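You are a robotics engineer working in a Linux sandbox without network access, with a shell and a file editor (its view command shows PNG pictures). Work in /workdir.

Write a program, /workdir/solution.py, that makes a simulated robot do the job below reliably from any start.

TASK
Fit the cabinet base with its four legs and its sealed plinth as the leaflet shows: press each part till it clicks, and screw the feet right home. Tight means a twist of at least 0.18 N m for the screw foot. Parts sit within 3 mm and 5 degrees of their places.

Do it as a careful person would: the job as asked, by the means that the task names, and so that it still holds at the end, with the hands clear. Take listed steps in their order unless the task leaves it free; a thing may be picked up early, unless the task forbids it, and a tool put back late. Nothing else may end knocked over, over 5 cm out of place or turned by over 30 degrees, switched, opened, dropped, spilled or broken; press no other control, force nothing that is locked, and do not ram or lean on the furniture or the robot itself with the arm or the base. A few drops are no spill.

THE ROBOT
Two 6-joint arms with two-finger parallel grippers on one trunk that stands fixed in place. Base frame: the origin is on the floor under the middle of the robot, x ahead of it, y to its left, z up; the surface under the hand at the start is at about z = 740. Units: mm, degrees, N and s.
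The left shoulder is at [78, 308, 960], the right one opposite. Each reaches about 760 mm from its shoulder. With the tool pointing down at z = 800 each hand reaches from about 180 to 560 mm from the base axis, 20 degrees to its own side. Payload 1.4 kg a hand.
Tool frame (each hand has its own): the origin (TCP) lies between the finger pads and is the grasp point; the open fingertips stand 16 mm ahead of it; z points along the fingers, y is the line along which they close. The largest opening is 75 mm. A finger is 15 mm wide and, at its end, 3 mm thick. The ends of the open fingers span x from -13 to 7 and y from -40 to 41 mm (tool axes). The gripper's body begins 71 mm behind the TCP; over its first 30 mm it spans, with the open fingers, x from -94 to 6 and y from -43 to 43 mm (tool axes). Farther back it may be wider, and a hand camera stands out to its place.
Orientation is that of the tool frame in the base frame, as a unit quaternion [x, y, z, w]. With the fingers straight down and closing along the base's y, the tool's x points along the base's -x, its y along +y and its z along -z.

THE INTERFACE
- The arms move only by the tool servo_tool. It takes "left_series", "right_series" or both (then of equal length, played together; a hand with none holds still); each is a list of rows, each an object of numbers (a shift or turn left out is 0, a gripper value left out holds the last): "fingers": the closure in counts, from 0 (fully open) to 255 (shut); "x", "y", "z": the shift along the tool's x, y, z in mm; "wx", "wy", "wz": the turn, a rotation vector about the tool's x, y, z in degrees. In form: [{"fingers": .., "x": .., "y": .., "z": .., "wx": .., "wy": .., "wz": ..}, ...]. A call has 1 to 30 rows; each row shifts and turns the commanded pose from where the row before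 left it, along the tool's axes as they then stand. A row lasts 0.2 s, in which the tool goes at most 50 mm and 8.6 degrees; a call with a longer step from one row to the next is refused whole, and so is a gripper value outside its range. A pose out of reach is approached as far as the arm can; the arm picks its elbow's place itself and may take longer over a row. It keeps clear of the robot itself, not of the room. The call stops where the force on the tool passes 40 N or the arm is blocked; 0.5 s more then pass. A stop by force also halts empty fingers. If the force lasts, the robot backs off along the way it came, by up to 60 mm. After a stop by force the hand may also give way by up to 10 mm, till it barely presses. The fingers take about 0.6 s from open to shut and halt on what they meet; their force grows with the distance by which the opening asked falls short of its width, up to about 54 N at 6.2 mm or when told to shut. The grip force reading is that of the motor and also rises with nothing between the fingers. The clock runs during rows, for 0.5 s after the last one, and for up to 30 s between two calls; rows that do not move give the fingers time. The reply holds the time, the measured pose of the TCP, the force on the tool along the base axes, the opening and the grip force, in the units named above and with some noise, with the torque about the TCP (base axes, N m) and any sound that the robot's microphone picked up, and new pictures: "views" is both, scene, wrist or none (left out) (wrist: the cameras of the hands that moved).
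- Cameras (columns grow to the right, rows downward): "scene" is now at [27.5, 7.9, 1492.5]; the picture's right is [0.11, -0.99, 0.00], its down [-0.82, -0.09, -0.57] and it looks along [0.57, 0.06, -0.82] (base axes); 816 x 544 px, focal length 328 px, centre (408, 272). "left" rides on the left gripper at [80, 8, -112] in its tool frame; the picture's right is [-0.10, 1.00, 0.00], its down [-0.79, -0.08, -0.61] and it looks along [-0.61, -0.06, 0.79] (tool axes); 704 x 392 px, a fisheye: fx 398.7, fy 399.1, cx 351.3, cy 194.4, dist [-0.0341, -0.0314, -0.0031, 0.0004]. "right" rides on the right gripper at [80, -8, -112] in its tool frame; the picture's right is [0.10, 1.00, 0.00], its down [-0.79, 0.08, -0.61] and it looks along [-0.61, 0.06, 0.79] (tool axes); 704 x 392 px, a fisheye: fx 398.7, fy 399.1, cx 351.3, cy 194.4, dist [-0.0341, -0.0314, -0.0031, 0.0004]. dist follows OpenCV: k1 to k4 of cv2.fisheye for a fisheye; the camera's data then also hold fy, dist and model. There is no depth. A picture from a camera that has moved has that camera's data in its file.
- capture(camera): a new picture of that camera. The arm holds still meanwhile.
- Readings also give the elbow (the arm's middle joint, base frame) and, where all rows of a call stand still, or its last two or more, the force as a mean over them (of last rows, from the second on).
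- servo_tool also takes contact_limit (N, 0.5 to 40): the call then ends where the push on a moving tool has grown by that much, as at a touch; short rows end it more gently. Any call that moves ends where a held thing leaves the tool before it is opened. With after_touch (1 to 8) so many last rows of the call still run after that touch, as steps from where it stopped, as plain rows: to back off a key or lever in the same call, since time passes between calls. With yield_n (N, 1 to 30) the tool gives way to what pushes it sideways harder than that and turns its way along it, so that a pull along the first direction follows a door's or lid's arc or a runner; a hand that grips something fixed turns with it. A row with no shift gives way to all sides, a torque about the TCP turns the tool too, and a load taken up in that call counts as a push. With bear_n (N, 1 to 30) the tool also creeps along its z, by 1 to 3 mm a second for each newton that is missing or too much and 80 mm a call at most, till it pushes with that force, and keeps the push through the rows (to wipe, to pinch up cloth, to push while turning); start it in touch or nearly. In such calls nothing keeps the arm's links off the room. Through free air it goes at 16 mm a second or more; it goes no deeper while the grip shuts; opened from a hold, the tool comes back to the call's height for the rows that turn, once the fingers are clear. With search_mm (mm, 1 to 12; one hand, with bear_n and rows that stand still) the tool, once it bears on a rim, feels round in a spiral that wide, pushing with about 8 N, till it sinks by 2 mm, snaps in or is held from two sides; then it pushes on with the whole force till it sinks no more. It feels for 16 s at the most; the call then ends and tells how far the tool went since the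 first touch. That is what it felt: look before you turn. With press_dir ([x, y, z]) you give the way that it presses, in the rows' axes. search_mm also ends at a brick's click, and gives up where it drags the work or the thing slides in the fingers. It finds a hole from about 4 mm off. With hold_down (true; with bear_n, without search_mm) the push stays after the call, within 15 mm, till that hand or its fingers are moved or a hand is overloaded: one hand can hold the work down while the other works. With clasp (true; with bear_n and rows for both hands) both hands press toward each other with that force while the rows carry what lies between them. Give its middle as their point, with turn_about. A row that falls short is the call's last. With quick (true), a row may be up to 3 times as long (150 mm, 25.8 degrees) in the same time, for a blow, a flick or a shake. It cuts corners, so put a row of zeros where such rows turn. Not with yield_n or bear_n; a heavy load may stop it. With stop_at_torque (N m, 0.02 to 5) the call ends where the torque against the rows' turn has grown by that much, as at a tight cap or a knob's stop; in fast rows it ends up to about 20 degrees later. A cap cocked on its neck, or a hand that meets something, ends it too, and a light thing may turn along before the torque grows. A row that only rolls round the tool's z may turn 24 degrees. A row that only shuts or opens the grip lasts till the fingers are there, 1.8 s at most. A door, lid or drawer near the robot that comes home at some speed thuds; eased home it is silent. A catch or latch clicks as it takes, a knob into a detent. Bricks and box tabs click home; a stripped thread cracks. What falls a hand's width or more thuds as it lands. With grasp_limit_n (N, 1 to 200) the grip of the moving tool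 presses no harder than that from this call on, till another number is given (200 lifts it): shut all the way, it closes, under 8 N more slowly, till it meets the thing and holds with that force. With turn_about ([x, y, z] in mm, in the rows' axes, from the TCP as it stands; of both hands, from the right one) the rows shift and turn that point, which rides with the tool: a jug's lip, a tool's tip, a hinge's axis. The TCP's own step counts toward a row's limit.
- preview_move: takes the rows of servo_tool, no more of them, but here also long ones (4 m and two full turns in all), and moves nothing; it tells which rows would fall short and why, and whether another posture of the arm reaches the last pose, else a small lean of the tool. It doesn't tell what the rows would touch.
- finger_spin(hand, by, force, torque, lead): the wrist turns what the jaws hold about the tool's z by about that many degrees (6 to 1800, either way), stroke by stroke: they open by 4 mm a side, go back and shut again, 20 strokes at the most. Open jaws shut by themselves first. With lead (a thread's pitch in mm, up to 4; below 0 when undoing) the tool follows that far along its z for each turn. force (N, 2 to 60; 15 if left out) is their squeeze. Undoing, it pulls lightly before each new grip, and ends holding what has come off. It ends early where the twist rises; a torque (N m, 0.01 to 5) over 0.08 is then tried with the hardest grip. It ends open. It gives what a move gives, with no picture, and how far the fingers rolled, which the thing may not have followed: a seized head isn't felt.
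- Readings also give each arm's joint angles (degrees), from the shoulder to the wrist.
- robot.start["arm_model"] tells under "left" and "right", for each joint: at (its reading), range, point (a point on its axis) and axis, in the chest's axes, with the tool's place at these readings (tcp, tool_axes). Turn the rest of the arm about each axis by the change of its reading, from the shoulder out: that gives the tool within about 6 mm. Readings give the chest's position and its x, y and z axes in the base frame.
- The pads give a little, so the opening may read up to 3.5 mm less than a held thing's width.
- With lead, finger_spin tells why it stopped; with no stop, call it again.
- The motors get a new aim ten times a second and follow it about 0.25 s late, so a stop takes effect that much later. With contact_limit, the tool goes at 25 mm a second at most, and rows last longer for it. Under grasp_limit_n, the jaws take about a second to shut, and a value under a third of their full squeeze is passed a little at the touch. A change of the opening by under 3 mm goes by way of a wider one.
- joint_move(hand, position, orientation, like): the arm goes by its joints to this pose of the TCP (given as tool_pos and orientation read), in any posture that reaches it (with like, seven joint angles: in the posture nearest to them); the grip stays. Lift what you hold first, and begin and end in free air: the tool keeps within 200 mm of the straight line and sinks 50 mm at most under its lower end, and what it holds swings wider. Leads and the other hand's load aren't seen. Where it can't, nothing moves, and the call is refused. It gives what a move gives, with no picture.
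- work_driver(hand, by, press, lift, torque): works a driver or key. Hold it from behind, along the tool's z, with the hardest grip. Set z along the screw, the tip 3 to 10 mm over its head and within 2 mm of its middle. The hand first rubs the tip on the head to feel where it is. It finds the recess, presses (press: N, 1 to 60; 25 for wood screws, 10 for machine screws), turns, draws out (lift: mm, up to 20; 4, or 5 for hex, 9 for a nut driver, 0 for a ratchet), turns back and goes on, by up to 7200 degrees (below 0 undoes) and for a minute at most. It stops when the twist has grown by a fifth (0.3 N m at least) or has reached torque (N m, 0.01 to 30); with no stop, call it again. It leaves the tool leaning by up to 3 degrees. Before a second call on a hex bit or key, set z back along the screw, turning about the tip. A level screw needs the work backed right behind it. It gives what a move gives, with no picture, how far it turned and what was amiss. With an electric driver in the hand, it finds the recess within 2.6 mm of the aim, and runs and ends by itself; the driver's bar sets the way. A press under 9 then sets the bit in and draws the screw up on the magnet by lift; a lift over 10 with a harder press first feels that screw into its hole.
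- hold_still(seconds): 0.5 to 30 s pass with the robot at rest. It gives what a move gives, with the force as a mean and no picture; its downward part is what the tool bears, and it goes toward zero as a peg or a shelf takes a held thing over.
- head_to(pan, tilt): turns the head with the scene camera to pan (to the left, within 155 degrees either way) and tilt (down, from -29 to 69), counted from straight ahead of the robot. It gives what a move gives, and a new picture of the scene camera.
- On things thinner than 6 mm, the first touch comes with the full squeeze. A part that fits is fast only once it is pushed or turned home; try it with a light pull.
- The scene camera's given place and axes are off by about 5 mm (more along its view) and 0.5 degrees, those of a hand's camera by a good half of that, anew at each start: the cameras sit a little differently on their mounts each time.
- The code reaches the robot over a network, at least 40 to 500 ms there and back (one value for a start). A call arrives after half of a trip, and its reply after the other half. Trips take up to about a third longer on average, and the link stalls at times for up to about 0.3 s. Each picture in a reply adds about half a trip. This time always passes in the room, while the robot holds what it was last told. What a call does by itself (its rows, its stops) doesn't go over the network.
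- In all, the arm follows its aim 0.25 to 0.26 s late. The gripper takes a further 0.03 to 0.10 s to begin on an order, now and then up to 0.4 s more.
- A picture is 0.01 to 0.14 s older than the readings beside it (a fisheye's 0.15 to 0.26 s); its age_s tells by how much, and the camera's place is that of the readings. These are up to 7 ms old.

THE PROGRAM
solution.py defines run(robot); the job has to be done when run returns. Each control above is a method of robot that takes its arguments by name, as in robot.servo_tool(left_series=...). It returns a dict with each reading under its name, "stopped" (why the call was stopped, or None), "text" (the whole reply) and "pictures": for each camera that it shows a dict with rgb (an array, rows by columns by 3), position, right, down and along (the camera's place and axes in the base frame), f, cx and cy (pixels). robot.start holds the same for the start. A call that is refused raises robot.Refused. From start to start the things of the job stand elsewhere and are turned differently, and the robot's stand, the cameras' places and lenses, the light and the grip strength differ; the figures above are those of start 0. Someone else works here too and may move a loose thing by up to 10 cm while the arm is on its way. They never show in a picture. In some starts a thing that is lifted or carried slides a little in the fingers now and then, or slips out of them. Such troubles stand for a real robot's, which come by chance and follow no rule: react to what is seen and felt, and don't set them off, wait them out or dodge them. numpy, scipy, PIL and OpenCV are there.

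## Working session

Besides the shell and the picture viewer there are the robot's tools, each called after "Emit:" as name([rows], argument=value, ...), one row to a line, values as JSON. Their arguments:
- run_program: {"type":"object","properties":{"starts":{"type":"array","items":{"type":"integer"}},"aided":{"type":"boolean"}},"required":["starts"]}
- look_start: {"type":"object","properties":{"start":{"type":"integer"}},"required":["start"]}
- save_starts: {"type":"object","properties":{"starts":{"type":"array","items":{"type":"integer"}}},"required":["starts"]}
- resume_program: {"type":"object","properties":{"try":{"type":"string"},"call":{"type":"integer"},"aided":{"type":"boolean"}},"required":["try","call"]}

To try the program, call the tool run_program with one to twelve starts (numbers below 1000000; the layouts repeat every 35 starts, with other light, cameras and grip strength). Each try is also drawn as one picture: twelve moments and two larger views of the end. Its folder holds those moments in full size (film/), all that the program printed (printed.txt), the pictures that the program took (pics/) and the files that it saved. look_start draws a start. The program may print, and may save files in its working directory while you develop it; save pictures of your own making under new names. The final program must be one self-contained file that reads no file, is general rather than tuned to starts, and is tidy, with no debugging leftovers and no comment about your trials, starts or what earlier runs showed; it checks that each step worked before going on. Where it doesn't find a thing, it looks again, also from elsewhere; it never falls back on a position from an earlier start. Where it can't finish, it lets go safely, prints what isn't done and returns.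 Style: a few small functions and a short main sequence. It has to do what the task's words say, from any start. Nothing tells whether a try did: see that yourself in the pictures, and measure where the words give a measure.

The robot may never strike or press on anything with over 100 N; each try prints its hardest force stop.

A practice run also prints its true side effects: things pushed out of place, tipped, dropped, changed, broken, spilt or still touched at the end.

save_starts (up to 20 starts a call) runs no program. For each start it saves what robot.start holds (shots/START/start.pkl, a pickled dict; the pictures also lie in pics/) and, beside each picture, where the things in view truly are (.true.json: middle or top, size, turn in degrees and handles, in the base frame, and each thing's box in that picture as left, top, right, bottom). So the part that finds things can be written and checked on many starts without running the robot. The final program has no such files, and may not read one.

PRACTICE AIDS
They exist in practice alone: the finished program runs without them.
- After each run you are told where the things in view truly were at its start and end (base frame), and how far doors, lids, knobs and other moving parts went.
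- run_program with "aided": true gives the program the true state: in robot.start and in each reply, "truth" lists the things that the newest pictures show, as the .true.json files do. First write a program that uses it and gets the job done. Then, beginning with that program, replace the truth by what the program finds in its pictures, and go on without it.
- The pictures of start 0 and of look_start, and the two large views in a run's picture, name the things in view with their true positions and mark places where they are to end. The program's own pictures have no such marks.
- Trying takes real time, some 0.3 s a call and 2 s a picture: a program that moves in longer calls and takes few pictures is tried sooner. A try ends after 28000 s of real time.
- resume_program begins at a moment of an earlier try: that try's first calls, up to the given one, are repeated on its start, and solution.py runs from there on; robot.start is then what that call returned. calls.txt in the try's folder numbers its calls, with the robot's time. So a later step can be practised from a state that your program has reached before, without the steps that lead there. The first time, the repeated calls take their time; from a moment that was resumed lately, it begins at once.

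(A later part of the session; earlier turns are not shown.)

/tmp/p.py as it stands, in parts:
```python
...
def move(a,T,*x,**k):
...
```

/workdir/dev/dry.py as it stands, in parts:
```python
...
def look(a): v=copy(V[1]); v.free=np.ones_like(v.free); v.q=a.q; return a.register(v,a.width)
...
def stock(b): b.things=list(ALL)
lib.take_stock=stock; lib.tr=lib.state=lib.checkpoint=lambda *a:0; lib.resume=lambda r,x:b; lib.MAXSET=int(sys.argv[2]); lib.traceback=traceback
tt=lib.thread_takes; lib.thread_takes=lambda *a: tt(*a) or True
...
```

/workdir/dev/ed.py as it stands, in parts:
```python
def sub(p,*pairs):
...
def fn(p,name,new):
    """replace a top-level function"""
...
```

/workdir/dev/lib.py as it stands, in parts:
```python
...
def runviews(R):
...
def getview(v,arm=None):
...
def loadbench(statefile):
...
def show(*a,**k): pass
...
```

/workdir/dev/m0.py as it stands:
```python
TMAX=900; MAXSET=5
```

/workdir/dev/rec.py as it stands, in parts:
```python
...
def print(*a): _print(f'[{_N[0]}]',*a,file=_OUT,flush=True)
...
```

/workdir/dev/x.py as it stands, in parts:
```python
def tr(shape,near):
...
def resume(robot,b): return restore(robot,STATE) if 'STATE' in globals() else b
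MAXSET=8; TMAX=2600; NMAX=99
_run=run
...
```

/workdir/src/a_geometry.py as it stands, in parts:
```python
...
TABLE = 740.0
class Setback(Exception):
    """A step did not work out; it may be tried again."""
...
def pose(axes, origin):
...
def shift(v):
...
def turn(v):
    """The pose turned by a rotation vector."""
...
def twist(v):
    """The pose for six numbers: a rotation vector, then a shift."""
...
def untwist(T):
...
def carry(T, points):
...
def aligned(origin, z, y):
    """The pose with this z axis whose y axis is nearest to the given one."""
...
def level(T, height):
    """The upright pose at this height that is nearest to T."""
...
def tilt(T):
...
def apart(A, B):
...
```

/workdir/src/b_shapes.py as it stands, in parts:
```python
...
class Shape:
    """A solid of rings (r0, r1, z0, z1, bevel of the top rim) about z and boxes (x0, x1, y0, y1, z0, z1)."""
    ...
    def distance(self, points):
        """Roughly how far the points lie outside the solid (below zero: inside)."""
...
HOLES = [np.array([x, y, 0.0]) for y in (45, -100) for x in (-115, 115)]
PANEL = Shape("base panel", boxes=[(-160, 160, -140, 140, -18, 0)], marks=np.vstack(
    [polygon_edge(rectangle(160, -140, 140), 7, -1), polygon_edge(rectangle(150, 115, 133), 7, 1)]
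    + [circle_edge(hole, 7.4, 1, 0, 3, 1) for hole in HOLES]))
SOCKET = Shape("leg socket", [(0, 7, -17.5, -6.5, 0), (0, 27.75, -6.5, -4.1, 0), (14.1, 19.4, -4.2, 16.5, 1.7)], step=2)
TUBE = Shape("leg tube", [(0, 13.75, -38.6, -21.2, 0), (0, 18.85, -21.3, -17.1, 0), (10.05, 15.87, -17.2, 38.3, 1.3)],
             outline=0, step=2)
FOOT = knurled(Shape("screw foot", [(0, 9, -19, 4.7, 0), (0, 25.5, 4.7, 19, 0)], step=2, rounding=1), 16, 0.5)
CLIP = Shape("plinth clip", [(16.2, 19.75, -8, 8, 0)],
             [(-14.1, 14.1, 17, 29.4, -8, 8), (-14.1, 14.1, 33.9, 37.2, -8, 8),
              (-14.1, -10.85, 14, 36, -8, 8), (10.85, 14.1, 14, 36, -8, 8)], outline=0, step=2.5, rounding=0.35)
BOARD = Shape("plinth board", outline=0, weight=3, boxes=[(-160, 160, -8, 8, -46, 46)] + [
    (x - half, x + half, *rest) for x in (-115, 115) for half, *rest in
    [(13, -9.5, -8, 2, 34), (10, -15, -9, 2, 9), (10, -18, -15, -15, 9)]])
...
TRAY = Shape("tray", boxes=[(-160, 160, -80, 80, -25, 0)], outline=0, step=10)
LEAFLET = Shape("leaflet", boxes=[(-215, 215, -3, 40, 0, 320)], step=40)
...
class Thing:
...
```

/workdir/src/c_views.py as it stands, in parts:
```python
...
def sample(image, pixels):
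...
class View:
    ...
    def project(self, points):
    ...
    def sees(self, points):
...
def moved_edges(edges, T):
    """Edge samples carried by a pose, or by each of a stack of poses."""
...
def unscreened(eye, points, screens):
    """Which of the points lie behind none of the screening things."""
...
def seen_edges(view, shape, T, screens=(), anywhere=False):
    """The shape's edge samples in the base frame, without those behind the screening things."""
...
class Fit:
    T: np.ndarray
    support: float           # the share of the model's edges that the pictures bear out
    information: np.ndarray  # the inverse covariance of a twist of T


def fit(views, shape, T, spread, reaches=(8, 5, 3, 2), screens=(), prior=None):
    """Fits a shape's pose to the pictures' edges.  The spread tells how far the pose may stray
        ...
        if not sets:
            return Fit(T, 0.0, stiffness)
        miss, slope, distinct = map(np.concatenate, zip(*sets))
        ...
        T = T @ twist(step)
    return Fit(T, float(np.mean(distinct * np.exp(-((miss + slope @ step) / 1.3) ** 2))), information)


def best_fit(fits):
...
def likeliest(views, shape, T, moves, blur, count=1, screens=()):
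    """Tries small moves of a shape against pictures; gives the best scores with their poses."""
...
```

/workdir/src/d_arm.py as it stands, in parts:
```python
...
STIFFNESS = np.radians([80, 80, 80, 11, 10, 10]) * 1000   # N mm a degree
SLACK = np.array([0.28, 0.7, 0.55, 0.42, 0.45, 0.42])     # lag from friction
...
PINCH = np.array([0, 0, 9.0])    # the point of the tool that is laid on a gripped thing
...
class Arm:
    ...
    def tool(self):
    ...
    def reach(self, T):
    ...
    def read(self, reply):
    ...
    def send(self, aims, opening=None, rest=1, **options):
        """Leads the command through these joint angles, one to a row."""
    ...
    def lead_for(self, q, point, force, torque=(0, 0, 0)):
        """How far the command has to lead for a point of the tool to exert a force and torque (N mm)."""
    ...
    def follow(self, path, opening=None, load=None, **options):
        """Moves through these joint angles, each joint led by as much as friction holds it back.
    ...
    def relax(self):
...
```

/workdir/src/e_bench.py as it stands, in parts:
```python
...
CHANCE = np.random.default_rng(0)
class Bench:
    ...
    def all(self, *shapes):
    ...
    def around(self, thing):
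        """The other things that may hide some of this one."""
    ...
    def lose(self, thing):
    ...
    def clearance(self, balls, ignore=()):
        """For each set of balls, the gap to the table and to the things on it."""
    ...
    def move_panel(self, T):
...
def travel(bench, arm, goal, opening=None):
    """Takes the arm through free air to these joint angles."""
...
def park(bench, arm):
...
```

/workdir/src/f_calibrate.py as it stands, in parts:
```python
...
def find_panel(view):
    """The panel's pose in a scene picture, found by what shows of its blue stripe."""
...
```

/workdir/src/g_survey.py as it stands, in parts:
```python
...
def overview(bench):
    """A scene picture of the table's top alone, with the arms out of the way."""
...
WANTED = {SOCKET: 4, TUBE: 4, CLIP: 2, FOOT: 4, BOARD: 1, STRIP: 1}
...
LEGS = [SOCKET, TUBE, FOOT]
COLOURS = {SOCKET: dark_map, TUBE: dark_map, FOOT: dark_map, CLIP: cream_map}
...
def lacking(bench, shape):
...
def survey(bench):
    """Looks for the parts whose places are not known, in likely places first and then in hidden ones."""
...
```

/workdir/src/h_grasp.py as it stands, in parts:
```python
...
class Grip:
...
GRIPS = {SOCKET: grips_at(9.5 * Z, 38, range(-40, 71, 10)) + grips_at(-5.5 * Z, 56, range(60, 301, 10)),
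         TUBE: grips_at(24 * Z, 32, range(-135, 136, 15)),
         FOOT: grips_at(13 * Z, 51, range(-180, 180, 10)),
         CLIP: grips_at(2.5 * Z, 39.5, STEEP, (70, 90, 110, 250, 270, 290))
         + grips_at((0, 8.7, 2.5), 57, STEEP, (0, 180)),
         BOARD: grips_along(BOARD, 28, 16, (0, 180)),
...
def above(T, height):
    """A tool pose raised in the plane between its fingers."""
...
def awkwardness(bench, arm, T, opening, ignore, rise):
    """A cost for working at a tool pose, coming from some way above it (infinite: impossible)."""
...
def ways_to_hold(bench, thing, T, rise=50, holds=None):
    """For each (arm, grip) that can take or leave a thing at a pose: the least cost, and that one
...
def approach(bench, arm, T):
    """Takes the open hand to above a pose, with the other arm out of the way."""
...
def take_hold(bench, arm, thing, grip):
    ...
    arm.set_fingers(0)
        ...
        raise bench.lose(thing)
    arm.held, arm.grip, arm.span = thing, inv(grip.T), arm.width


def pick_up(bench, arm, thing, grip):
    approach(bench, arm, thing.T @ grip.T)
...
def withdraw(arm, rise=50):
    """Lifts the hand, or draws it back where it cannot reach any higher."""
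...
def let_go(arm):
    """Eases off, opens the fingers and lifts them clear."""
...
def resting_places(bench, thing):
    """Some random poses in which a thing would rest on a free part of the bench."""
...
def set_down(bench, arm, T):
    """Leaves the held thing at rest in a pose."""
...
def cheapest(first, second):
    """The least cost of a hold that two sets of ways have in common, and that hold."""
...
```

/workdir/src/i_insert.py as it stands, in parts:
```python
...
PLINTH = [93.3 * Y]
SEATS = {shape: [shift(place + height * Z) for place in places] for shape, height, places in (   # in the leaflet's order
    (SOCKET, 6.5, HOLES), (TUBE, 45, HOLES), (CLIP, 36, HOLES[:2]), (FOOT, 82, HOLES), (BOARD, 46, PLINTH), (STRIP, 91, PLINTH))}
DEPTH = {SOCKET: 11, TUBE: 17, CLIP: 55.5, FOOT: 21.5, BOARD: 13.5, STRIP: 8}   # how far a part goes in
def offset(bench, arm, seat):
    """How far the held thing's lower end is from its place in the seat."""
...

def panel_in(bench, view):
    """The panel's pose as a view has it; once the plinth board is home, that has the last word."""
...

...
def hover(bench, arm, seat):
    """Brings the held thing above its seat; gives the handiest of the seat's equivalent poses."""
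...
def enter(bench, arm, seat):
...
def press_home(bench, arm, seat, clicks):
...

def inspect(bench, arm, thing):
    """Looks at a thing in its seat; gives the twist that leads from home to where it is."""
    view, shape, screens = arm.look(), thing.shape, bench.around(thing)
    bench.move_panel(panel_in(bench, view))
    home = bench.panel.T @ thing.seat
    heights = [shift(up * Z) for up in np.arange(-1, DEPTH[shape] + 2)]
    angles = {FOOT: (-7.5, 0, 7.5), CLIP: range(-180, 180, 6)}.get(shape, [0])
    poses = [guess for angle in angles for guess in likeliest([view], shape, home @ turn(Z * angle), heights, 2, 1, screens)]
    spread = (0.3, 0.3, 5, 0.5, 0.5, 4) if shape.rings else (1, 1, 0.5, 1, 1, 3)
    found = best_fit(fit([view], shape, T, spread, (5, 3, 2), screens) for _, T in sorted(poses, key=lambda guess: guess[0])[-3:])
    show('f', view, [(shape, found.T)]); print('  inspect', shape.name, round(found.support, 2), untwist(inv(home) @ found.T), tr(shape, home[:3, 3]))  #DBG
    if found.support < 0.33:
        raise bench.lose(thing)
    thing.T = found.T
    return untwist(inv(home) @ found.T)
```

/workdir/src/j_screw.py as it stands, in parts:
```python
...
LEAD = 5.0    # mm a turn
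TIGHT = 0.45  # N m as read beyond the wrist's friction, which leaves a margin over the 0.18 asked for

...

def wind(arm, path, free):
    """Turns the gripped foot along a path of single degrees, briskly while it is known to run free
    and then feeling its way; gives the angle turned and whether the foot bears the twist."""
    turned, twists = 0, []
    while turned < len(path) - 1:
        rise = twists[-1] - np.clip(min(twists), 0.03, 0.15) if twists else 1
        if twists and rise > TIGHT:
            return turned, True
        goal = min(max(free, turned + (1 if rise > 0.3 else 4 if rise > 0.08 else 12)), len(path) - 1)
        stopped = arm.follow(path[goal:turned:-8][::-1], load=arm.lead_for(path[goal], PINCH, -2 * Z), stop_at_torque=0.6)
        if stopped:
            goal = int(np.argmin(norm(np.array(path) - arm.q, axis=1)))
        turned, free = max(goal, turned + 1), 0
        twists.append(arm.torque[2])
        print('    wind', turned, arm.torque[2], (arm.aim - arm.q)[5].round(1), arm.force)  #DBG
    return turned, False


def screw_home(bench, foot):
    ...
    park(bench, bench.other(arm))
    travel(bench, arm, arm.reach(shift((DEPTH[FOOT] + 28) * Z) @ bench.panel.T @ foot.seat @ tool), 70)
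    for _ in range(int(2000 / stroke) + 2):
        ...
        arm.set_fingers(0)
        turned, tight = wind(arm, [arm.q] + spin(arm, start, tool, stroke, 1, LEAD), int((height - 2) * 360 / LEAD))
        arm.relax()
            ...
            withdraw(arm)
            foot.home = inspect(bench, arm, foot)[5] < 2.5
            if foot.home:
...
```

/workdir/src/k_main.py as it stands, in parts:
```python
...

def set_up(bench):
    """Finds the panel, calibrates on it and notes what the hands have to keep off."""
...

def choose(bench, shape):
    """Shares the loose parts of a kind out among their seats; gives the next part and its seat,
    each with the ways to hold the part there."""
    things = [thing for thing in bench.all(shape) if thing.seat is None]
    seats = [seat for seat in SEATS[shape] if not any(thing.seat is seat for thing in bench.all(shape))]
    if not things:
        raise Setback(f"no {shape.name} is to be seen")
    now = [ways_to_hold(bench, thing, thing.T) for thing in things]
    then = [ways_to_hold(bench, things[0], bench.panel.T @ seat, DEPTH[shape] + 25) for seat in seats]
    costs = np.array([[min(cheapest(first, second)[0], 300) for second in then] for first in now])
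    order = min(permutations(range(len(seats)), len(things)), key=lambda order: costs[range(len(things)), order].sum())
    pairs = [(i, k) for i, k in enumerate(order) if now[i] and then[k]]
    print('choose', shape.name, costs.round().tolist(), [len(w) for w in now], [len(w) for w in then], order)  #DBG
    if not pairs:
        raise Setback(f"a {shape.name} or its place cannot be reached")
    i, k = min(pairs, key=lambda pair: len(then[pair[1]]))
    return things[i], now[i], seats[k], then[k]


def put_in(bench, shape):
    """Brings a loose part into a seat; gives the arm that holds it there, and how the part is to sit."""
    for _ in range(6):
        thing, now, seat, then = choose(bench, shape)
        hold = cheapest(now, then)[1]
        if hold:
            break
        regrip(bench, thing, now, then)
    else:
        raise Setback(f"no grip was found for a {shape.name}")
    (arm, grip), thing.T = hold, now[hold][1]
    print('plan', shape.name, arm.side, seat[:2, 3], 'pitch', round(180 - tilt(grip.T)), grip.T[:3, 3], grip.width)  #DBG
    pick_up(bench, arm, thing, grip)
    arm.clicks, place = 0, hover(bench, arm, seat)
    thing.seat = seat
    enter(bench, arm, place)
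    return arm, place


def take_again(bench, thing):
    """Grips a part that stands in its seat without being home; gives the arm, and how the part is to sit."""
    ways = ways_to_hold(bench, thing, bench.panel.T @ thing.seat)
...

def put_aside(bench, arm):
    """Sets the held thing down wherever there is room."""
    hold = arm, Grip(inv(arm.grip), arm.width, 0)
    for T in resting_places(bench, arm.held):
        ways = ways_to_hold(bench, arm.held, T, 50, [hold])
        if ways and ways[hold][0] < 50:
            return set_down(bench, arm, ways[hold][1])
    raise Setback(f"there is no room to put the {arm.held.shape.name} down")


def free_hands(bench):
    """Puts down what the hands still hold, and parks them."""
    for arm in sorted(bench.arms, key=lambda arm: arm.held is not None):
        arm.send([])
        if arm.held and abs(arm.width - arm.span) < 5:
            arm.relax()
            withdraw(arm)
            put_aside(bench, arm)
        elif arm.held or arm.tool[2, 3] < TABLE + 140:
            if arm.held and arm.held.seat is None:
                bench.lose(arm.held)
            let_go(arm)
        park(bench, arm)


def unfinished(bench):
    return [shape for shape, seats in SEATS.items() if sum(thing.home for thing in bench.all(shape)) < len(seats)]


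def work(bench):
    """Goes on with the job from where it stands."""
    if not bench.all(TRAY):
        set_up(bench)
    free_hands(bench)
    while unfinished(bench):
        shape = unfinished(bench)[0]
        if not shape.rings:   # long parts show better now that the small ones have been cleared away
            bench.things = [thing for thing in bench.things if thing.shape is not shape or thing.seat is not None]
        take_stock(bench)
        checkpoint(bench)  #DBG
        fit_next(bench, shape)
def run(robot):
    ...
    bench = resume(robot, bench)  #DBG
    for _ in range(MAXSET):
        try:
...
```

```bash
cd /workdir; cat > dev/t52.py <<'E'
from lib import *
import re,time
res=[]
for k in map(int,sys.argv[1:]):
    R=f'/workdir/runs/025_start{k}'; log=open(R+'/log.txt').read().split('\n'); S=sorted(glob.glob(R+'/state*.pkl')); L,VV=runviews(R); D={v['n']:v for v in VV}; plan=None
    for l in log:
        m=re.match(r'\[(\d+)\] plan (\w+ \w+) (\w+) \[(.*?)\] pitch (\d+) \[(.*?)\] (\S+)',l)
        if m: plan=m; done=0
        m=re.match(r'\[(\d+)\] +panel (\S+)',l)
        if m and plan and plan[2]!='leg socket' and float(m[2])>.7 and done<2:
            done+=1
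            if done==1: continue
            n=int(m[1]); b=loadbench(f'{R}/state{int(plan[1]):04d}.pkl'); a=b.arms[plan[3]=='right']; v=getview(D[n],a)
            sh={'leg tube':TUBE,'plinth clip':CLIP,'screw foot':FOOT}[plan[2]]; p=np.array(plan[6].split(),float); g=min([g for g in GRIPS[sh] if g.width==float(plan[7])],key=lambda g:norm(g.T[:3,3]-p)+.1*norm((v.tool@inv(g.T))[:3,1]-b.panel.T[:3,1])*(sh is CLIP))
            sc=[Thing(sh,v.tool@inv(g.T))]+[t for t in b.things if t.home]; tgt=np.r_[np.array(plan[4].split(),float),23 if sh is TUBE else 83]; out=[]; t0=time.time()
            for kinds in ((PANEL,),(PANEL,SOCKET,TUBE),(SOCKET,TUBE)):
                parts=[t for t in b.all(*kinds) if t.seat is not None and (len(kinds)!=2 or norm(t.seat[:2,3]-tgt[:2])<1)]; s=copy(PANEL)
                s.marks=moved_edges(np.vstack([seen_edges(v,t.shape,b.panel.T@t.seat,[o for o in sc if o is not t]) for t in parts]),inv(b.panel.T))
                f=fit([v],s,b.panel.T,(.3,.3,.5,3,3,1),prior=level(b.panel.T,758)); out.append((f,len(s.marks)))
            P=[carry(f.T,tgt) for f,_ in out]; ax=aligned(0,Z,v.T[:3,2])[:3,:3]
            res.append(np.r_[(P[1]-P[0])@ax,(P[2]-P[0])@ax]); print(k,n,plan[2][-4:],plan[5],[(round(f.support,2),c) for f,c in out],res[-1].round(1),round(time.time()-t0,2))
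print(np.mean(res,0),np.std(res,0))
E
python3 dev/t52.py 2 5 11 14 19 | sed 's/  */ /g'
```

```text
2 244 tube 0 [(0.9, 122), (0.76, 504), (0.71, 131)] [-0.3 -0.1 0.6 -0.3 0.2 -0.5] 0.04
2 269 tube 0 [(0.88, 106), (0.76, 669), (0.69, 136)] [ 0.6 -0.6 0.9 0.5 -0.5 0.4] 0.04
2 288 tube 0 [(0.95, 108), (0.75, 582), (0.7, 127)] [ 0.1 0.2 0.2 0.2 0.5 -1. ] 0.04
2 310 tube 0 [(0.95, 105), (0.73, 575), (0.72, 127)] [-0.1 0.4 0.9 0.1 0.8 -0.9] 0.04
2 332 clip 0 [(0.9, 122), (0.69, 818), (0.64, 269)] [-0.3 -0.5 0.1 -0.5 -0.1 -1.1] 0.05
2 362 clip 0 [(0.92, 99), (0.79, 656), (0.74, 261)] [ 0.4 -0.1 0.5 0.4 -0.1 0.4] 0.05
2 387 foot 0 [(0.93, 103), (0.7, 684), (0.73, 160)] [-0.7 -0.5 1.1 -0.5 0.1 -0.6] 0.05Traceback (most recent call last):
  File "/workdir/dev/t52.py", line 10, in <module>
    if m and plan and plan[2]!='leg socket' and float(m[2])>.7 and done<2:
                                                ~~~~~^^^^^^
ValueError: could not convert string to float: 'moved'
```

```bash
cd /workdir; sed -i 's/ +panel (\\S+)/ +panel (0\\S+)/' dev/t52.py; python3 dev/t52.py 5 11 14 16 19 | sed 's/  */ /g'
```

```text
5 201 tube 0 [(0.87, 110), (0.73, 556), (0.7, 132)] [ 0.5 -0.5 0.8 0.4 -0.4 0.4] 0.04
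5 221 tube 45 [(0.92, 48), (0.87, 81), (0.77, 33)] [ 0.2 0.4 -0.2 0.3 0.2 0. ] 0.03
5 243 tube 0 [(0.93, 114), (0.76, 518), (0.76, 135)] [-0. 0.2 0.3 -0.1 0.5 -0.9] 0.04
5 266 tube 0 [(0.97, 101), (0.79, 541), (0.76, 121)] [ 0. 0.2 0.9 0.1 0.5 -0.3] 0.04
5 293 clip 0 [(0.95, 73), (0.78, 634), (0.72, 263)] [ 0.6 -0.2 0.7 0.6 -0.3 0.8] 0.05
5 318 clip 15 [(0.92, 131), (0.78, 562), (0.74, 231)] [ 0.1 -0.5 0.1 0.1 -0.4 -0.2] 0.05
11 241 tube 0 [(0.85, 129), (0.68, 525), (0.62, 140)] [-0.2 0. 0.1 -0.3 0.3 -0.9] 0.04
11 266 tube 15 [(0.97, 84), (0.74, 372), (0.68, 111)] [-0. 0.2 1. 0. 0.5 -0.6] 0.03
11 287 tube 0 [(0.94, 131), (0.79, 457), (0.71, 132)] [ 0.2 0.2 -0.2 0.3 0.5 -1. ] 0.04
11 309 tube 0 [(0.93, 124), (0.76, 616), (0.73, 121)] [ 0.6 -0.2 0.7 0.6 -0.2 0.7] 0.04
11 334 clip 0 [(0.89, 77), (0.68, 634), (0.63, 264)] [ 1.1 -0.8 0.8 1.1 -0.5 0.2] 0.05
14 333 tube 0 [(0.91, 122), (0.79, 488), (0.73, 117)] [-0.3 -0.4 0.5 -0.3 -0.2 -0.4] 0.04
14 356 tube 0 [(0.74, 154), (0.67, 729), (0.38, 135)] [ 0.1 0.1 -0.1 0.2 -1.3 -0.1] 0.04
14 381 tube 0 [(0.94, 126), (0.78, 594), (0.71, 135)] [ 0. 0.2 0.4 0.1 0.4 -0.2] 0.04
14 402 tube 30 [(0.83, 124), (0.74, 801), (0.76, 70)] [-0.6 -1.5 0.5 -0.7 -0. -0.5] 0.05
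14 426 clip 0 [(0.88, 121), (0.72, 776), (0.65, 265)] [-0.3 -0.6 0.1 -0.4 -0.1 -0.8] 0.05
16 212 tube 45 [(0.9, 132), (0.72, 321), (0.65, 16)] [-1.3 -1.5 1.1 -0.6 -1. -0.1] 0.03
16 236 tube 0 [(0.94, 98), (0.76, 424), (0.73, 121)] [-0.1 0.2 1.1 0.1 0.8 -1. ] 0.04
16 382 tube 15 [(0.92, 116), (0.73, 644), (0.69, 127)] [ 0.6 -0.5 0.5 0.6 -0.4 0.2] 0.04
16 401 tube 0 [(0.97, 106), (0.8, 564), (0.78, 119)] [ 0.1 0.2 0.4 0.1 0.4 -0.8] 0.04
16 423 clip 15 [(0.91, 129), (0.74, 711), (0.7, 245)] [ 0.4 -0.5 0.1 0.6 -0.3 -0.3] 0.05
19 237 tube 30 [(0.9, 142), (0.69, 403), (0.67, 95)] [ 0.4 -0.6 0.3 0.4 -0.2 -0.3] 0.03
19 262 tube 30 [(0.93, 138), (0.78, 541), (0.73, 67)] [-0.7 -0.9 0.6 -0.7 -0.6 0. ] 0.04
19 282 tube 0 [(0.98, 103), (0.81, 508), (0.74, 114)] [-0. 0.2 0.4 0. 0.2 -0.4] 0.04
19 305 tube 0 [(0.95, 109), (0.71, 596), (0.77, 123)] [ 0.1 0.3 0.4 0. 0.7 -0.9] 0.04
19 327 clip 0 [(0.91, 78), (0.74, 637), (0.69, 264)] [-0.2 -0. 0.1 -0.2 0.1 -0.3] 0.05
[ 0.05 -0.24 0.44 0.09 -0.04 -0.3 ] [0.47 0.51 0.37 0.43 0.51 0.48]
```

```bash
cd /workdir; cat > /tmp/e1.py <<'E'
import sys; sys.path.insert(0,'dev')
from ed import *
sub('c',("    information: np.ndarray  # the inverse covariance of a twist of T\n","    count: int               # how many edge samples there were\n    information: np.ndarray  # the inverse covariance of a twist of T\n"),
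("Fit(T, 0.0, stiffness)","Fit(T, 0.0, 0, stiffness)"),("** 2))), information)","** 2))), len(miss), information)"))
fn('i','panel_in','''def landmarks(bench, view, screens):
    """What a view shows of the panel and of the leg that is nearest to the hand, as one shape."""
    hole = min(carry(bench.panel.T, HOLES), key=lambda hole: norm(hole - view.tool[:3, 3]))
    parts = [bench.panel] + [part for part in bench.all(SOCKET, TUBE) if part.home and norm(part.at - hole) < 60]
    edges = [seen_edges(view, part.shape, bench.panel.T @ part.seat, set(screens) - {part}) for part in parts]
    return Shape("landmarks", boxes=PANEL.boxes, step=99, marks=moved_edges(np.vstack(edges), inv(bench.panel.T)))


def panel_in(bench, view):
    """The panel's pose as a view has it; once the plinth board is home, that has the last word."""
    for arm in (arm for arm in bench.arms if arm.held):
        arm.held.T = arm.tool @ arm.grip
    screens = [thing for thing in bench.around(bench.panel) if thing.shape not in (TRAY, LEAFLET)]
    found = fit([view], landmarks(bench, view, screens), bench.panel.T, (0.3, 0.3, 0.5, 3, 3, 1),
                (12, 8, 5, 3, 2), prior=level(bench.panel.T, TABLE + 18))
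    show('t', view, [(landmarks(bench, view, screens), found.T)]); print('  panel', round(found.support, 2), found.count, untwist(inv(bench.panel.T) @ found.T))  #DBG
    if found.support < 0.42:
        raise Setback("the panel is not where it was")
    for board in (board for board in bench.all(BOARD) if board.home):
        seen = fit([view], BOARD, found.T @ board.seat, (1, 1, 0.5, 2, 2, 1), screens=set(screens) - {board})
        show('b', view, [(BOARD, seen.T)]); print('  board', round(seen.support, 2), seen.count, untwist(inv(found.T @ board.seat) @ seen.T))  #DBG
        if seen.support > 0.35:
            return seen.T @ inv(board.seat)
    return found.T
''')
fn('i','inspect','''def inspect(bench, arm, thing):
    """Looks at a thing in its seat; gives the twist that leads from home to where it is."""
    view, shape, screens = arm.look(), thing.shape, bench.around(thing)
    bench.move_panel(panel_in(bench, view))
    home, fits = bench.panel.T @ thing.seat, []
    heights = [shift(up * Z) for up in np.arange(-1, DEPTH[shape] + 2)]
    spread = (0.3, 0.3, 5, 0.5, 0.5, 4) if shape.rings else (1, 1, 0.5, 1, 1, 3)
    for angle in {FOOT: (-7.5, 0, 7.5), CLIP: range(-180, 180, 6)}.get(shape, [0]):
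        for _, T in likeliest([view], shape, home @ turn(Z * angle), heights, 2, 1, screens):
            fits.append((fit([view], shape, T, spread, (5, 3, 2), screens), 1 if angle else 1.06))
    found = max(fits, key=lambda item: (item[0].support - 0.3) * item[0].count * item[1])[0]
    show('f', view, [(shape, found.T)]); print('  inspect', shape.name, round(found.support, 2), found.count, untwist(inv(home) @ found.T), tr(shape, home[:3, 3]))  #DBG
    if found.support < 0.33:
        raise bench.lose(thing)
    thing.T = found.T
    return untwist(inv(home) @ found.T)
''')
E
python3 /tmp/e1.py; cat > dev/t53.py <<'E'
from lib import *
import re,time,lib
lib.tr=lambda *a:''; _p=print; lib.print=lambda *a: a[0]=='  inspect' and _p(*a[2:5],end=' ')
for k in map(int,sys.argv[1:]):
    R=f'/workdir/runs/025_start{k}'; S=sorted(glob.glob(R+'/state*.pkl')); L,VV=runviews(R); D={v['n']:v for v in VV}
    for l in open(R+'/log.txt'):
        m=re.match(r'\[(\d+)\] +inspect plinth clip .*?(\(\[.*)',l)
        if m:
            n=int(m[1]); b=loadbench([s for s in S if int(s[-8:-4])<=n][-1]); a=b.arms[D[n]['side']=='right']; v=getview(D[n],a); a.look=lambda:v; tt=eval(m[2]); t0=time.time()
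            seat=min(SEATS[CLIP],key=lambda s:apart(b.panel.T@s,v.tool)); b.things=[t for t in b.things if t.seat is not seat]; t=Thing(CLIP,b.panel.T@seat,seat); b.things.append(t)
            inspect(b,a,t); print(k,n,'true',tt[0][0][1]-tt[1][0][1],round(time.time()-t0,1))
E
python3 dev/t53.py 2 3 5 8 11 14 16 19 | sed 's/  */ /g'
```

```text
0.74 104 [ 0.03 0.02 1.05 -0.39 0.07 -0.82] 2 347 true 0.0 1.1
0.69 144 [ 0.03 -0.13 -0.29 -0.16 -0.57 -0.81] 2 372 true 0.0 1.1
0.8 118 [-0.04 -0.02 0.91 0.2 0.15 -1.46] 3 415 true 0.0 1.1
0.72 147 [-0. -0.04 -0.67 0.14 -0.02 -0.25] 5 303 true -1.0 1.2
0.74 88 [-0.08 0.05 6.5 0.08 0. -1.56] 5 328 true -1.0 1.1
0.79 128 [-0.02 0.04 -0.98 0.12 -0.36 -1.26] 5 338 true -1.0 1.1
0.72 100 [ 0.03 -0.01 -6.88 -0.13 0.1 -1.53] 5 350 true -6.0 1.2
0.77 131 [-0.01 0.03 -7.25 -0.11 -0.05 -1.02] 5 360 true -6.0 1.2
0.69 145 [ 0.03 -0.02 0.32 0. -0.24 -0.48] 8 373 true 0.0 1.1
0.72 82 [ 0.04 0. -1.25 0.19 0.24 -1.1 ] 8 401 true -1.0 1.1
0.62 151 [-0.02 -0.03 -0.63 0.1 -0.18 -0.9 ] 11 344 true 0.0 1.1
0.69 142 [-0.07 -0.05 -0.68 -0.15 -0.12 -0.12] 11 354 true 0.0 1.1
0.72 106 [-0.05 0.03 2.58 -0.16 0.17 -0.93] 11 366 true 2.0 1.1
0.78 130 [-0.08 0.02 3.1 -0.08 0.13 -0.64] 11 376 true 2.0 1.1
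0.75 104 [-0.07 -0.04 3. 0.02 0.24 -0.45] 11 387 true 2.0 1.1
0.75 132 [-0.05 -0.01 2.98 -0.02 0.23 -0.45] 11 397 true 2.0 1.1
0.73 96 [ 0.03 0.01 1. 0.34 0.43 -0.3 ] 14 438 true 1.0 1.1
0.71 113 [ 0.04 -0.01 -1.31 0.18 0.05 -0.86] 16 433 true -1.0 1.1
0.64 150 [ 0. 0.06 0.72 -0.24 -0.41 -0.89] 19 339 true 0.0 1.1
0.68 140 [-0.04 0.11 0.78 -0.08 -0.25 -0.5 ] 19 349 true 0.0 1.2
0.66 102 [-0.02 -0.03 -4.72 0.03 0.25 -0.85] 19 363 true -4.0 1.2
0.67 125 [-0. 0.01 -5.72 -0.05 0.19 -0.49] 19 373 true -4.0 1.1
```

```bash
cd /workdir; cat > /tmp/e1.py <<'E'
import sys; sys.path.insert(0,'dev')
from ed import *
fn('g','take_stock','''def missing(bench, scene):
    """The loose parts that a scene picture ought to show and does not."""
    def gone(thing):
        points = carry(thing.T, 0.7 * thing.shape.points)
        return (scene.sees(points).all() and sample(COLOURS[thing.shape](bench, scene), scene.project(points)).mean() < 0.2
                and unscreened(scene.T[:3, 3], points, bench.around(thing)).mean() > 0.6)

    return [thing for thing in bench.all(*COLOURS) if thing.seat is None and gone(thing)]


def take_stock(bench):
    """Checks that the panel and the loose parts are where they were, and finds those that are not."""
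    scene = bench.scene()
    poses = [level(T, TABLE + 18) for T in (bench.panel.T, find_panel(scene)) if T is not None]
    seen = best_fit(fit([scene], PANEL, T, (0.3, 0.3, 2, 3, 3, 1), (3, 2)) for T in poses)
    if seen.support > 0.55 and abs(carry(seen.T, HOLES) - carry(bench.panel.T, HOLES)).max() > 5:
        print('panel moved', seen.support, untwist(inv(bench.panel.T) @ seen.T))  #DBG
        bench.move_panel(seen.T)
    for thing in missing(bench, scene) and missing(bench, overview(bench)):
        print('gone', thing.shape.name, thing.at)  #DBG
        bench.lose(thing)
    if any(lacking(bench, shape) for shape in WANTED):
        survey(bench)
''')
sub('h',('''    arm.held, arm.grip, arm.span = thing, inv(grip.T), arm.width
''','''    arm.held, arm.grip, arm.span = thing, inv(grip.T), arm.width
    if thing.shape in LEGS:   # the fingers square a round thing up
        arm.grip = aligned(arm.grip[:3, 3] * [1, 0, 1], arm.grip[:3, 2] * [1, 0, 1], arm.grip[:3, 1])
'''))
fn('h','regrip','''def put_aside(bench, arm):
    """Sets the held thing down wherever there is room."""
    hold = arm, Grip(inv(arm.grip), arm.width, 0)
    for k, T in enumerate(resting_places(bench, arm.held)):
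        ways = ways_to_hold(bench, arm.held, T, 50, [hold])
        if ways and ways[hold][0] < 20 + k / 10:
            return set_down(bench, arm, ways[hold][1])
    raise Setback(f"there is no room to put the {arm.held.shape.name} down")


def fetch(bench, thing):
    """Takes a thing that no proper grip suits with a skewed or shallow one, and puts it somewhere handier."""
    for scale in np.linspace(0.5, 1.3, 20):
        grips = [Grip(grip.T @ twist(scale * CHANCE.uniform(-1, 1, 6) * [0, 10, 15, 14, 0, 16]), grip.width, 0)
                 for grip in CHANCE.choice(GRIPS[thing.shape], 1500)]
        grips = [grip for grip in grips
                 if thing.shape.distance(carry(grip.T, 15 * Z + np.outer((-1, 1), Y) * (grip.width / 2 - 2))).max() < 0]
        ways = ways_to_hold(bench, thing, thing.T, 50, product(bench.arms, grips))
        if ways:
            (arm, grip), (_, thing.T) = min(ways.items(), key=lambda way: way[1][0])
            print('fetch', scale, len(ways), arm.side, untwist(grip.T), 180 - tilt(thing.T @ grip.T))  #DBG
            pick_up(bench, arm, thing, grip)
            return put_aside(bench, arm)
    bench.lose(thing)
    raise Setback(f"a {thing.shape.name} is out of reach")


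def regrip(bench, thing, now, wanted):
    """Puts a thing down so that it comes nearer to being held in one of the wanted ways."""
    onward, hold = dict(wanted), None
    for k, T in zip(range(150 if now else 0), resting_places(bench, thing)):
        ways = ways_to_hold(bench, thing, T)
        rest = 100 + cheapest(ways, onward)[0]
        for hold, (cost, same) in ways.items():
            if cost + rest < onward.get(hold, [np.inf])[0]:
                onward[hold] = cost + rest, same
        cost, hold = cheapest(now, onward)
        if cost < 200 + 6 * k:
            break
    if hold is None:
        return fetch(bench, thing)
    print('regrip', k, round(cost), hold[0].side, round(180 - tilt(hold[1].T)), hold[1].width, onward[hold][1][:3, 3], round(tilt(onward[hold][1])))  #DBG
    thing.T = now[hold][1]
    pick_up(bench, hold[0], thing, hold[1])
    set_down(bench, hold[0], onward[hold][1])
''')
sub('j',("TIGHT = 0.45  # N m as read beyond the wrist's friction,","TIGHT = 0.36  # N m beyond the joints' friction,"))
fn('j','wind','''def wind(arm, path, free):
    """Turns the gripped foot along a path of single degrees, briskly while it is known to run free
    and then feeling its way; gives the angle turned and whether the foot bears the twist."""
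    turned, borne, hard_steps = 0, 0.2, 0
    while turned < len(path) - 1:
        goal = min(max(free, turned + (2 if borne > 0.24 else 4 if borne > 0.06 else 12)), len(path) - 1)
        stopped = arm.follow(path[goal:turned:-8][::-1], load=arm.lead_for(path[goal], PINCH, -3 * Z), stop_at_torque=0.6)
        borne = arm.torque[2] - SLACK * STIFFNESS / 1000 @ abs(path[goal] - path[goal - 1])
        print('    wind', goal, arm.torque[2], round(borne, 2), (arm.aim - arm.q)[5].round(1), arm.force)  #DBG
        hard_steps = hard_steps + 4 if stopped else (hard_steps + 1) * (borne > 0.24)
        if hard_steps > 7 or hard_steps > 1 and borne > TIGHT:
            return goal, True
        turned, free = goal, 0
        if stopped:
            turned, borne = int(np.argmin(norm(np.array(path) - arm.q, axis=1))), 0.2
    return turned, False
''')
sub('j',("int((height - 2) * 360 / LEAD)","int((height - 1) * 360 / LEAD)"),("inspect(bench, arm, foot)[5] < 2.5","inspect(bench, arm, foot)[5] < 1"),
("    travel(bench, arm, arm.reach(shift((DEPTH[FOOT] + 28) * Z) @ bench.panel.T @ foot.seat @ tool), 70)","    travel(bench, arm, arm.reach(above(bench.panel.T @ foot.seat @ tool, DEPTH[FOOT] + 28)), 70)"))
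s=open('src/k_main.py').read(); a=s.index('def choose'); b=s.index('def unfinished')
s=s[:a]+'''def choose(bench, shape):
    """Shares the loose parts of a kind out among their seats; gives the next part and its seat, each
    with the ways to hold the part there.  Tall parts go to the least handy seats first."""
    things = [thing for thing in bench.all(shape) if thing.seat is None]
    seats = [seat for seat in SEATS[shape] if not any(thing.seat is seat for thing in bench.all(shape))]
    if not things:
        raise Setback(f"no {shape.name} is to be seen")
    now = [ways_to_hold(bench, thing, thing.T) for thing in things]
    astray = [thing for thing in things if (abs(carry(inv(bench.panel.T), thing.at)) < 140).all()]
    then = [ways_to_hold(bench, (astray + things)[0], bench.panel.T @ seat, DEPTH[shape] + 25) for seat in seats]
    costs = np.array([[min(cheapest(first, second)[0], 300) for second in then] for first in now])
    order = min(permutations(range(len(seats)), len(things)), key=lambda order: costs[range(len(things)), order].sum())
    pairs = [(things[i] not in astray, len(then[k]) * (-1 if shape is SOCKET else 1), i, k)
             for i, k in enumerate(order) if then[k]]
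    print('choose', shape.name, costs.round().tolist(), [len(w) for w in now], [len(w) for w in then], order)  #DBG
    if not pairs:
        raise Setback(f"the place for a {shape.name} cannot be reached")
    *_, i, k = min(pairs)
    return things[i], now[i], seats[k], then[k]


def draw_near(bench, arm):
    """Slides the panel towards the robot by the held socket, if its far seats are hard to reach."""
    wanted = max(carry(bench.panel.T, PLINTH)[0, 0] - 515, carry(bench.panel.T, HOLES)[:, 0].max() - 545)
    rim, way = carry(bench.panel.T, PANEL.points * [1, 1, 0] - 5 * Z), 0
    fitted = [thing for thing in bench.things if thing.seat is not None]

    def gap(way):
        return bench.clearance(np.c_[rim - way * X, 0 * rim[:, 0]], fitted)

    while way < wanted and gap(way + 5) > min(6, gap(0) - 2) and awkwardness(
            bench, arm, shift(-(way + 5) * X) @ arm.tool, 60, [bench.panel], 50) < 100:
        way += 5
    if way > 20:
        arm.relax()
        before = arm.tool
        arm.move(shift(-way * X) @ before, 5, load=0)
        bench.move_panel(level(arm.tool @ inv(before) @ bench.panel.T, TABLE + 18))
        print('drawn', wanted, way, untwist(bench.panel.T), arm.force, arm.torque)  #DBG


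def looks_home(bench, arm, thing):
    off = inspect(bench, arm, thing)
    return off[5] + 2 * abs(off[1]) * (not thing.shape.rings) < 2.2 and abs(off[2]) * (thing.shape is CLIP) < 2


def finish(bench, arm, place):
    """Presses the held part home, lets go of it and, unless it has clicked, looks at it."""
    thing = arm.held
    if press_home(bench, arm, place, 0) and thing.shape is SOCKET:
        draw_near(bench, arm)
    let_go(arm)
    if arm.clicks < 1 and not looks_home(bench, arm, thing):
        raise Setback(f"a {thing.shape.name} is not quite home")
    thing.T, thing.home = bench.panel.T @ thing.seat, True


def put_in(bench, shape):
    """Brings a loose part into its seat; a foot is only started in its thread."""
    for _ in range(6):
        thing, now, seat, then = choose(bench, shape)
        hold = cheapest(now, then)[1]
        if hold:
            break
        regrip(bench, thing, now, then)
    else:
        raise Setback(f"no grip was found for a {shape.name}")
    (arm, grip), thing.T = hold, now[hold][1]
    print('plan', shape.name, arm.side, seat[:2, 3], 'pitch', round(180 - tilt(grip.T)), grip.T[:3, 3], grip.width)  #DBG
    pick_up(bench, arm, thing, grip)
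    arm.clicks, place = 0, hover(bench, arm, seat)
    thing.seat = seat
    enter(bench, arm, place)
    return let_go(arm) if shape is FOOT else finish(bench, arm, place)


def put_right(bench, thing):
    """Presses a part again that is not home yet; a clip or the board is lifted and put in anew."""
    ways = ways_to_hold(bench, thing, bench.panel.T @ thing.seat)
    if not ways:
        raise Setback(f"the {thing.shape.name} cannot be reached")
    (arm, grip), (_, same) = min(ways.items(), key=lambda way: way[1][0])
    symmetry, loose = inv(bench.panel.T @ thing.seat) @ same, thing.shape in (CLIP, BOARD)
    approach(bench, arm, shift((thing.at - same[:3, 3]) * Z) @ same @ grip.T)
    thing.home = looks_home(bench, arm, thing) and loose
    if not thing.home:
        thing.T = pose(same[:3, :3], thing.at) if thing.shape in LEGS else thing.T @ symmetry
        take_hold(bench, arm, thing, grip)
        arm.clicks, place = 0, thing.seat @ symmetry
        if loose:
            arm.move(above(arm.tool, DEPTH[thing.shape] + 25 - offset(bench, arm, place)[2]), 5)
            enter(bench, arm, hover(bench, arm, thing.seat))
        finish(bench, arm, place)


def fit_next(bench, shape):
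    """Takes the next step with the parts of a kind."""
    thing = next((thing for thing in bench.all(shape) if thing.seat is not None and not thing.home), None)
    if thing is None:
        put_in(bench, shape)
    elif shape is FOOT:
        screw_home(bench, thing)
    else:
        put_right(bench, thing)


def free_hands(bench):
    """Puts down what the hands still hold, and parks them."""
    for arm in sorted(bench.arms, key=lambda arm: arm.held is not None):
        thing = arm.held
        arm.send([])
        if thing and abs(arm.width - arm.span) < 5 and not (thing.seat is not None and arm.clicks > 0):
            arm.relax()
            withdraw(arm, 50 + 25 * (thing.shape is CLIP))
            put_aside(bench, arm)
        elif thing or arm.tool[2, 3] < TABLE + 140:
            let_go(arm)
            if thing and thing.seat is None:
                bench.lose(thing)
        park(bench, arm)


'''+s[b:]
s=s.replace("range(MAXSET):","range(PATIENCE):").replace("def set_up(","PATIENCE = 20   # how many setbacks are put up with\n\n\ndef set_up(")
open('src/k_main.py','w').write(s)
E
python3 /tmp/e1.py; sed -i 's/MAXSET=8; //' dev/x.py; echo 'TMAX=2600; PATIENCE=6' > dev/m0.py; cat dev/dry.py; sed -i 's/MAXSET/PATIENCE/' dev/dry.py
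```

```text
from ds import *
import traceback
sh={s.name:s for s in list(globals().values()) if isinstance(s,Shape)}
k=int(sys.argv[1]); b,sc,C,V=load(k); b.things=[mkthing(sh[n],T,False) for n,T in pickle.load(open(f'/tmp/things{k}.pkl','rb'))]; b.panel=b.all(PANEL)[0]
for t in b.all(*COLOURS): t.T=shift(sunk(b,t)*Z)@t.T
class R(FakeRobot):
    class Refused(Exception): pass
    n=0; rows=0
    def servo_tool(s,**kk):
        side='left' if 'left_series' in kk else 'right'; m=s.m[side]; a=b.arms[side=='right']; T=m.frames(m.q)[-1]; s.n+=1; s.rows+=len(kk[side+'_series'])
        for row in kk[side+'_series']:
            T=T@twist([row.get(c,0) for c in ('wx','wy','wz','x','y','z')])
            if 'fingers' in row: m.width=max(75*(1-row['fingers']/255),s.w if row['fingers']==255 else 0)
        q=m.joints_for(T); m.q=a.aim.copy() if q is None else q; j=np.zeros(7); q=m.q-a.lean; j[JOINTS]=q*m.signs+UPRIGHT
        st=[f.name for f in traceback.extract_stack()]
        return {side+'_joint angles':j,side+'_tool_pos':m.frames(q)[-1,:3,3],side+'_grip_width':m.width,side+'_force':[0,0,0],side+'_torque':[0,0,.9*('wind' in st and CHANCE.random()<.1)],'text':'snap'*('push' in st and a.held.shape not in(CLIP,BOARD)),'stopped':'x' if CHANCE.random()<.006 else None}
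r=R(k); r.m={s:Arm(r,s) for s in('left','right')}; b.robot=r
for a in b.arms: r.m[a.side].errors[1]=-SAG; a.robot=r; a.q=r.m[a.side].q.copy(); a.aim=a.q.copy()
def look(a): v=copy(V[1]); v.free=np.ones_like(v.free); v.q=a.q; return a.register(v,a.width)
Arm.look=look; lib.fit=lambda v,s,T,*a,**k: Fit(T,.8,np.eye(6)); lib.likeliest=lambda v,s,T,*a,**k:[(-abs(untwist(inv(b.panel.T)@T)[2]),T)]
th=lib.take_hold
def take(b,a,t,g):
    r.w=g.width
    try: th(b,a,t,g)
    except Setback: print(a.width,untwist(inv(t.T@g.T)@a.tool),a.aim-a.q,r.m[a.side].q-a.aim); raise
lib.take_hold=take; ALL=list(b.things)
def stock(b): b.things=list(ALL)
lib.take_stock=stock; lib.tr=lib.state=lib.checkpoint=lambda *a:0; lib.resume=lambda r,x:b; lib.MAXSET=int(sys.argv[2]); lib.traceback=traceback
tt=lib.thread_takes; lib.thread_takes=lambda *a: tt(*a) or True
lib.print=lambda *a: str(a[0]).startswith((' ','pick','choose','plan','watch')) or print(*a)
of=lib.offset; lib.offset=lambda *a: of(*a)*[.1,.1,1]; lib.best_fit=lambda f: list(f)[-1]
run(r); print(r.n,'calls',r.rows*.2+r.n*.8,'s')
```

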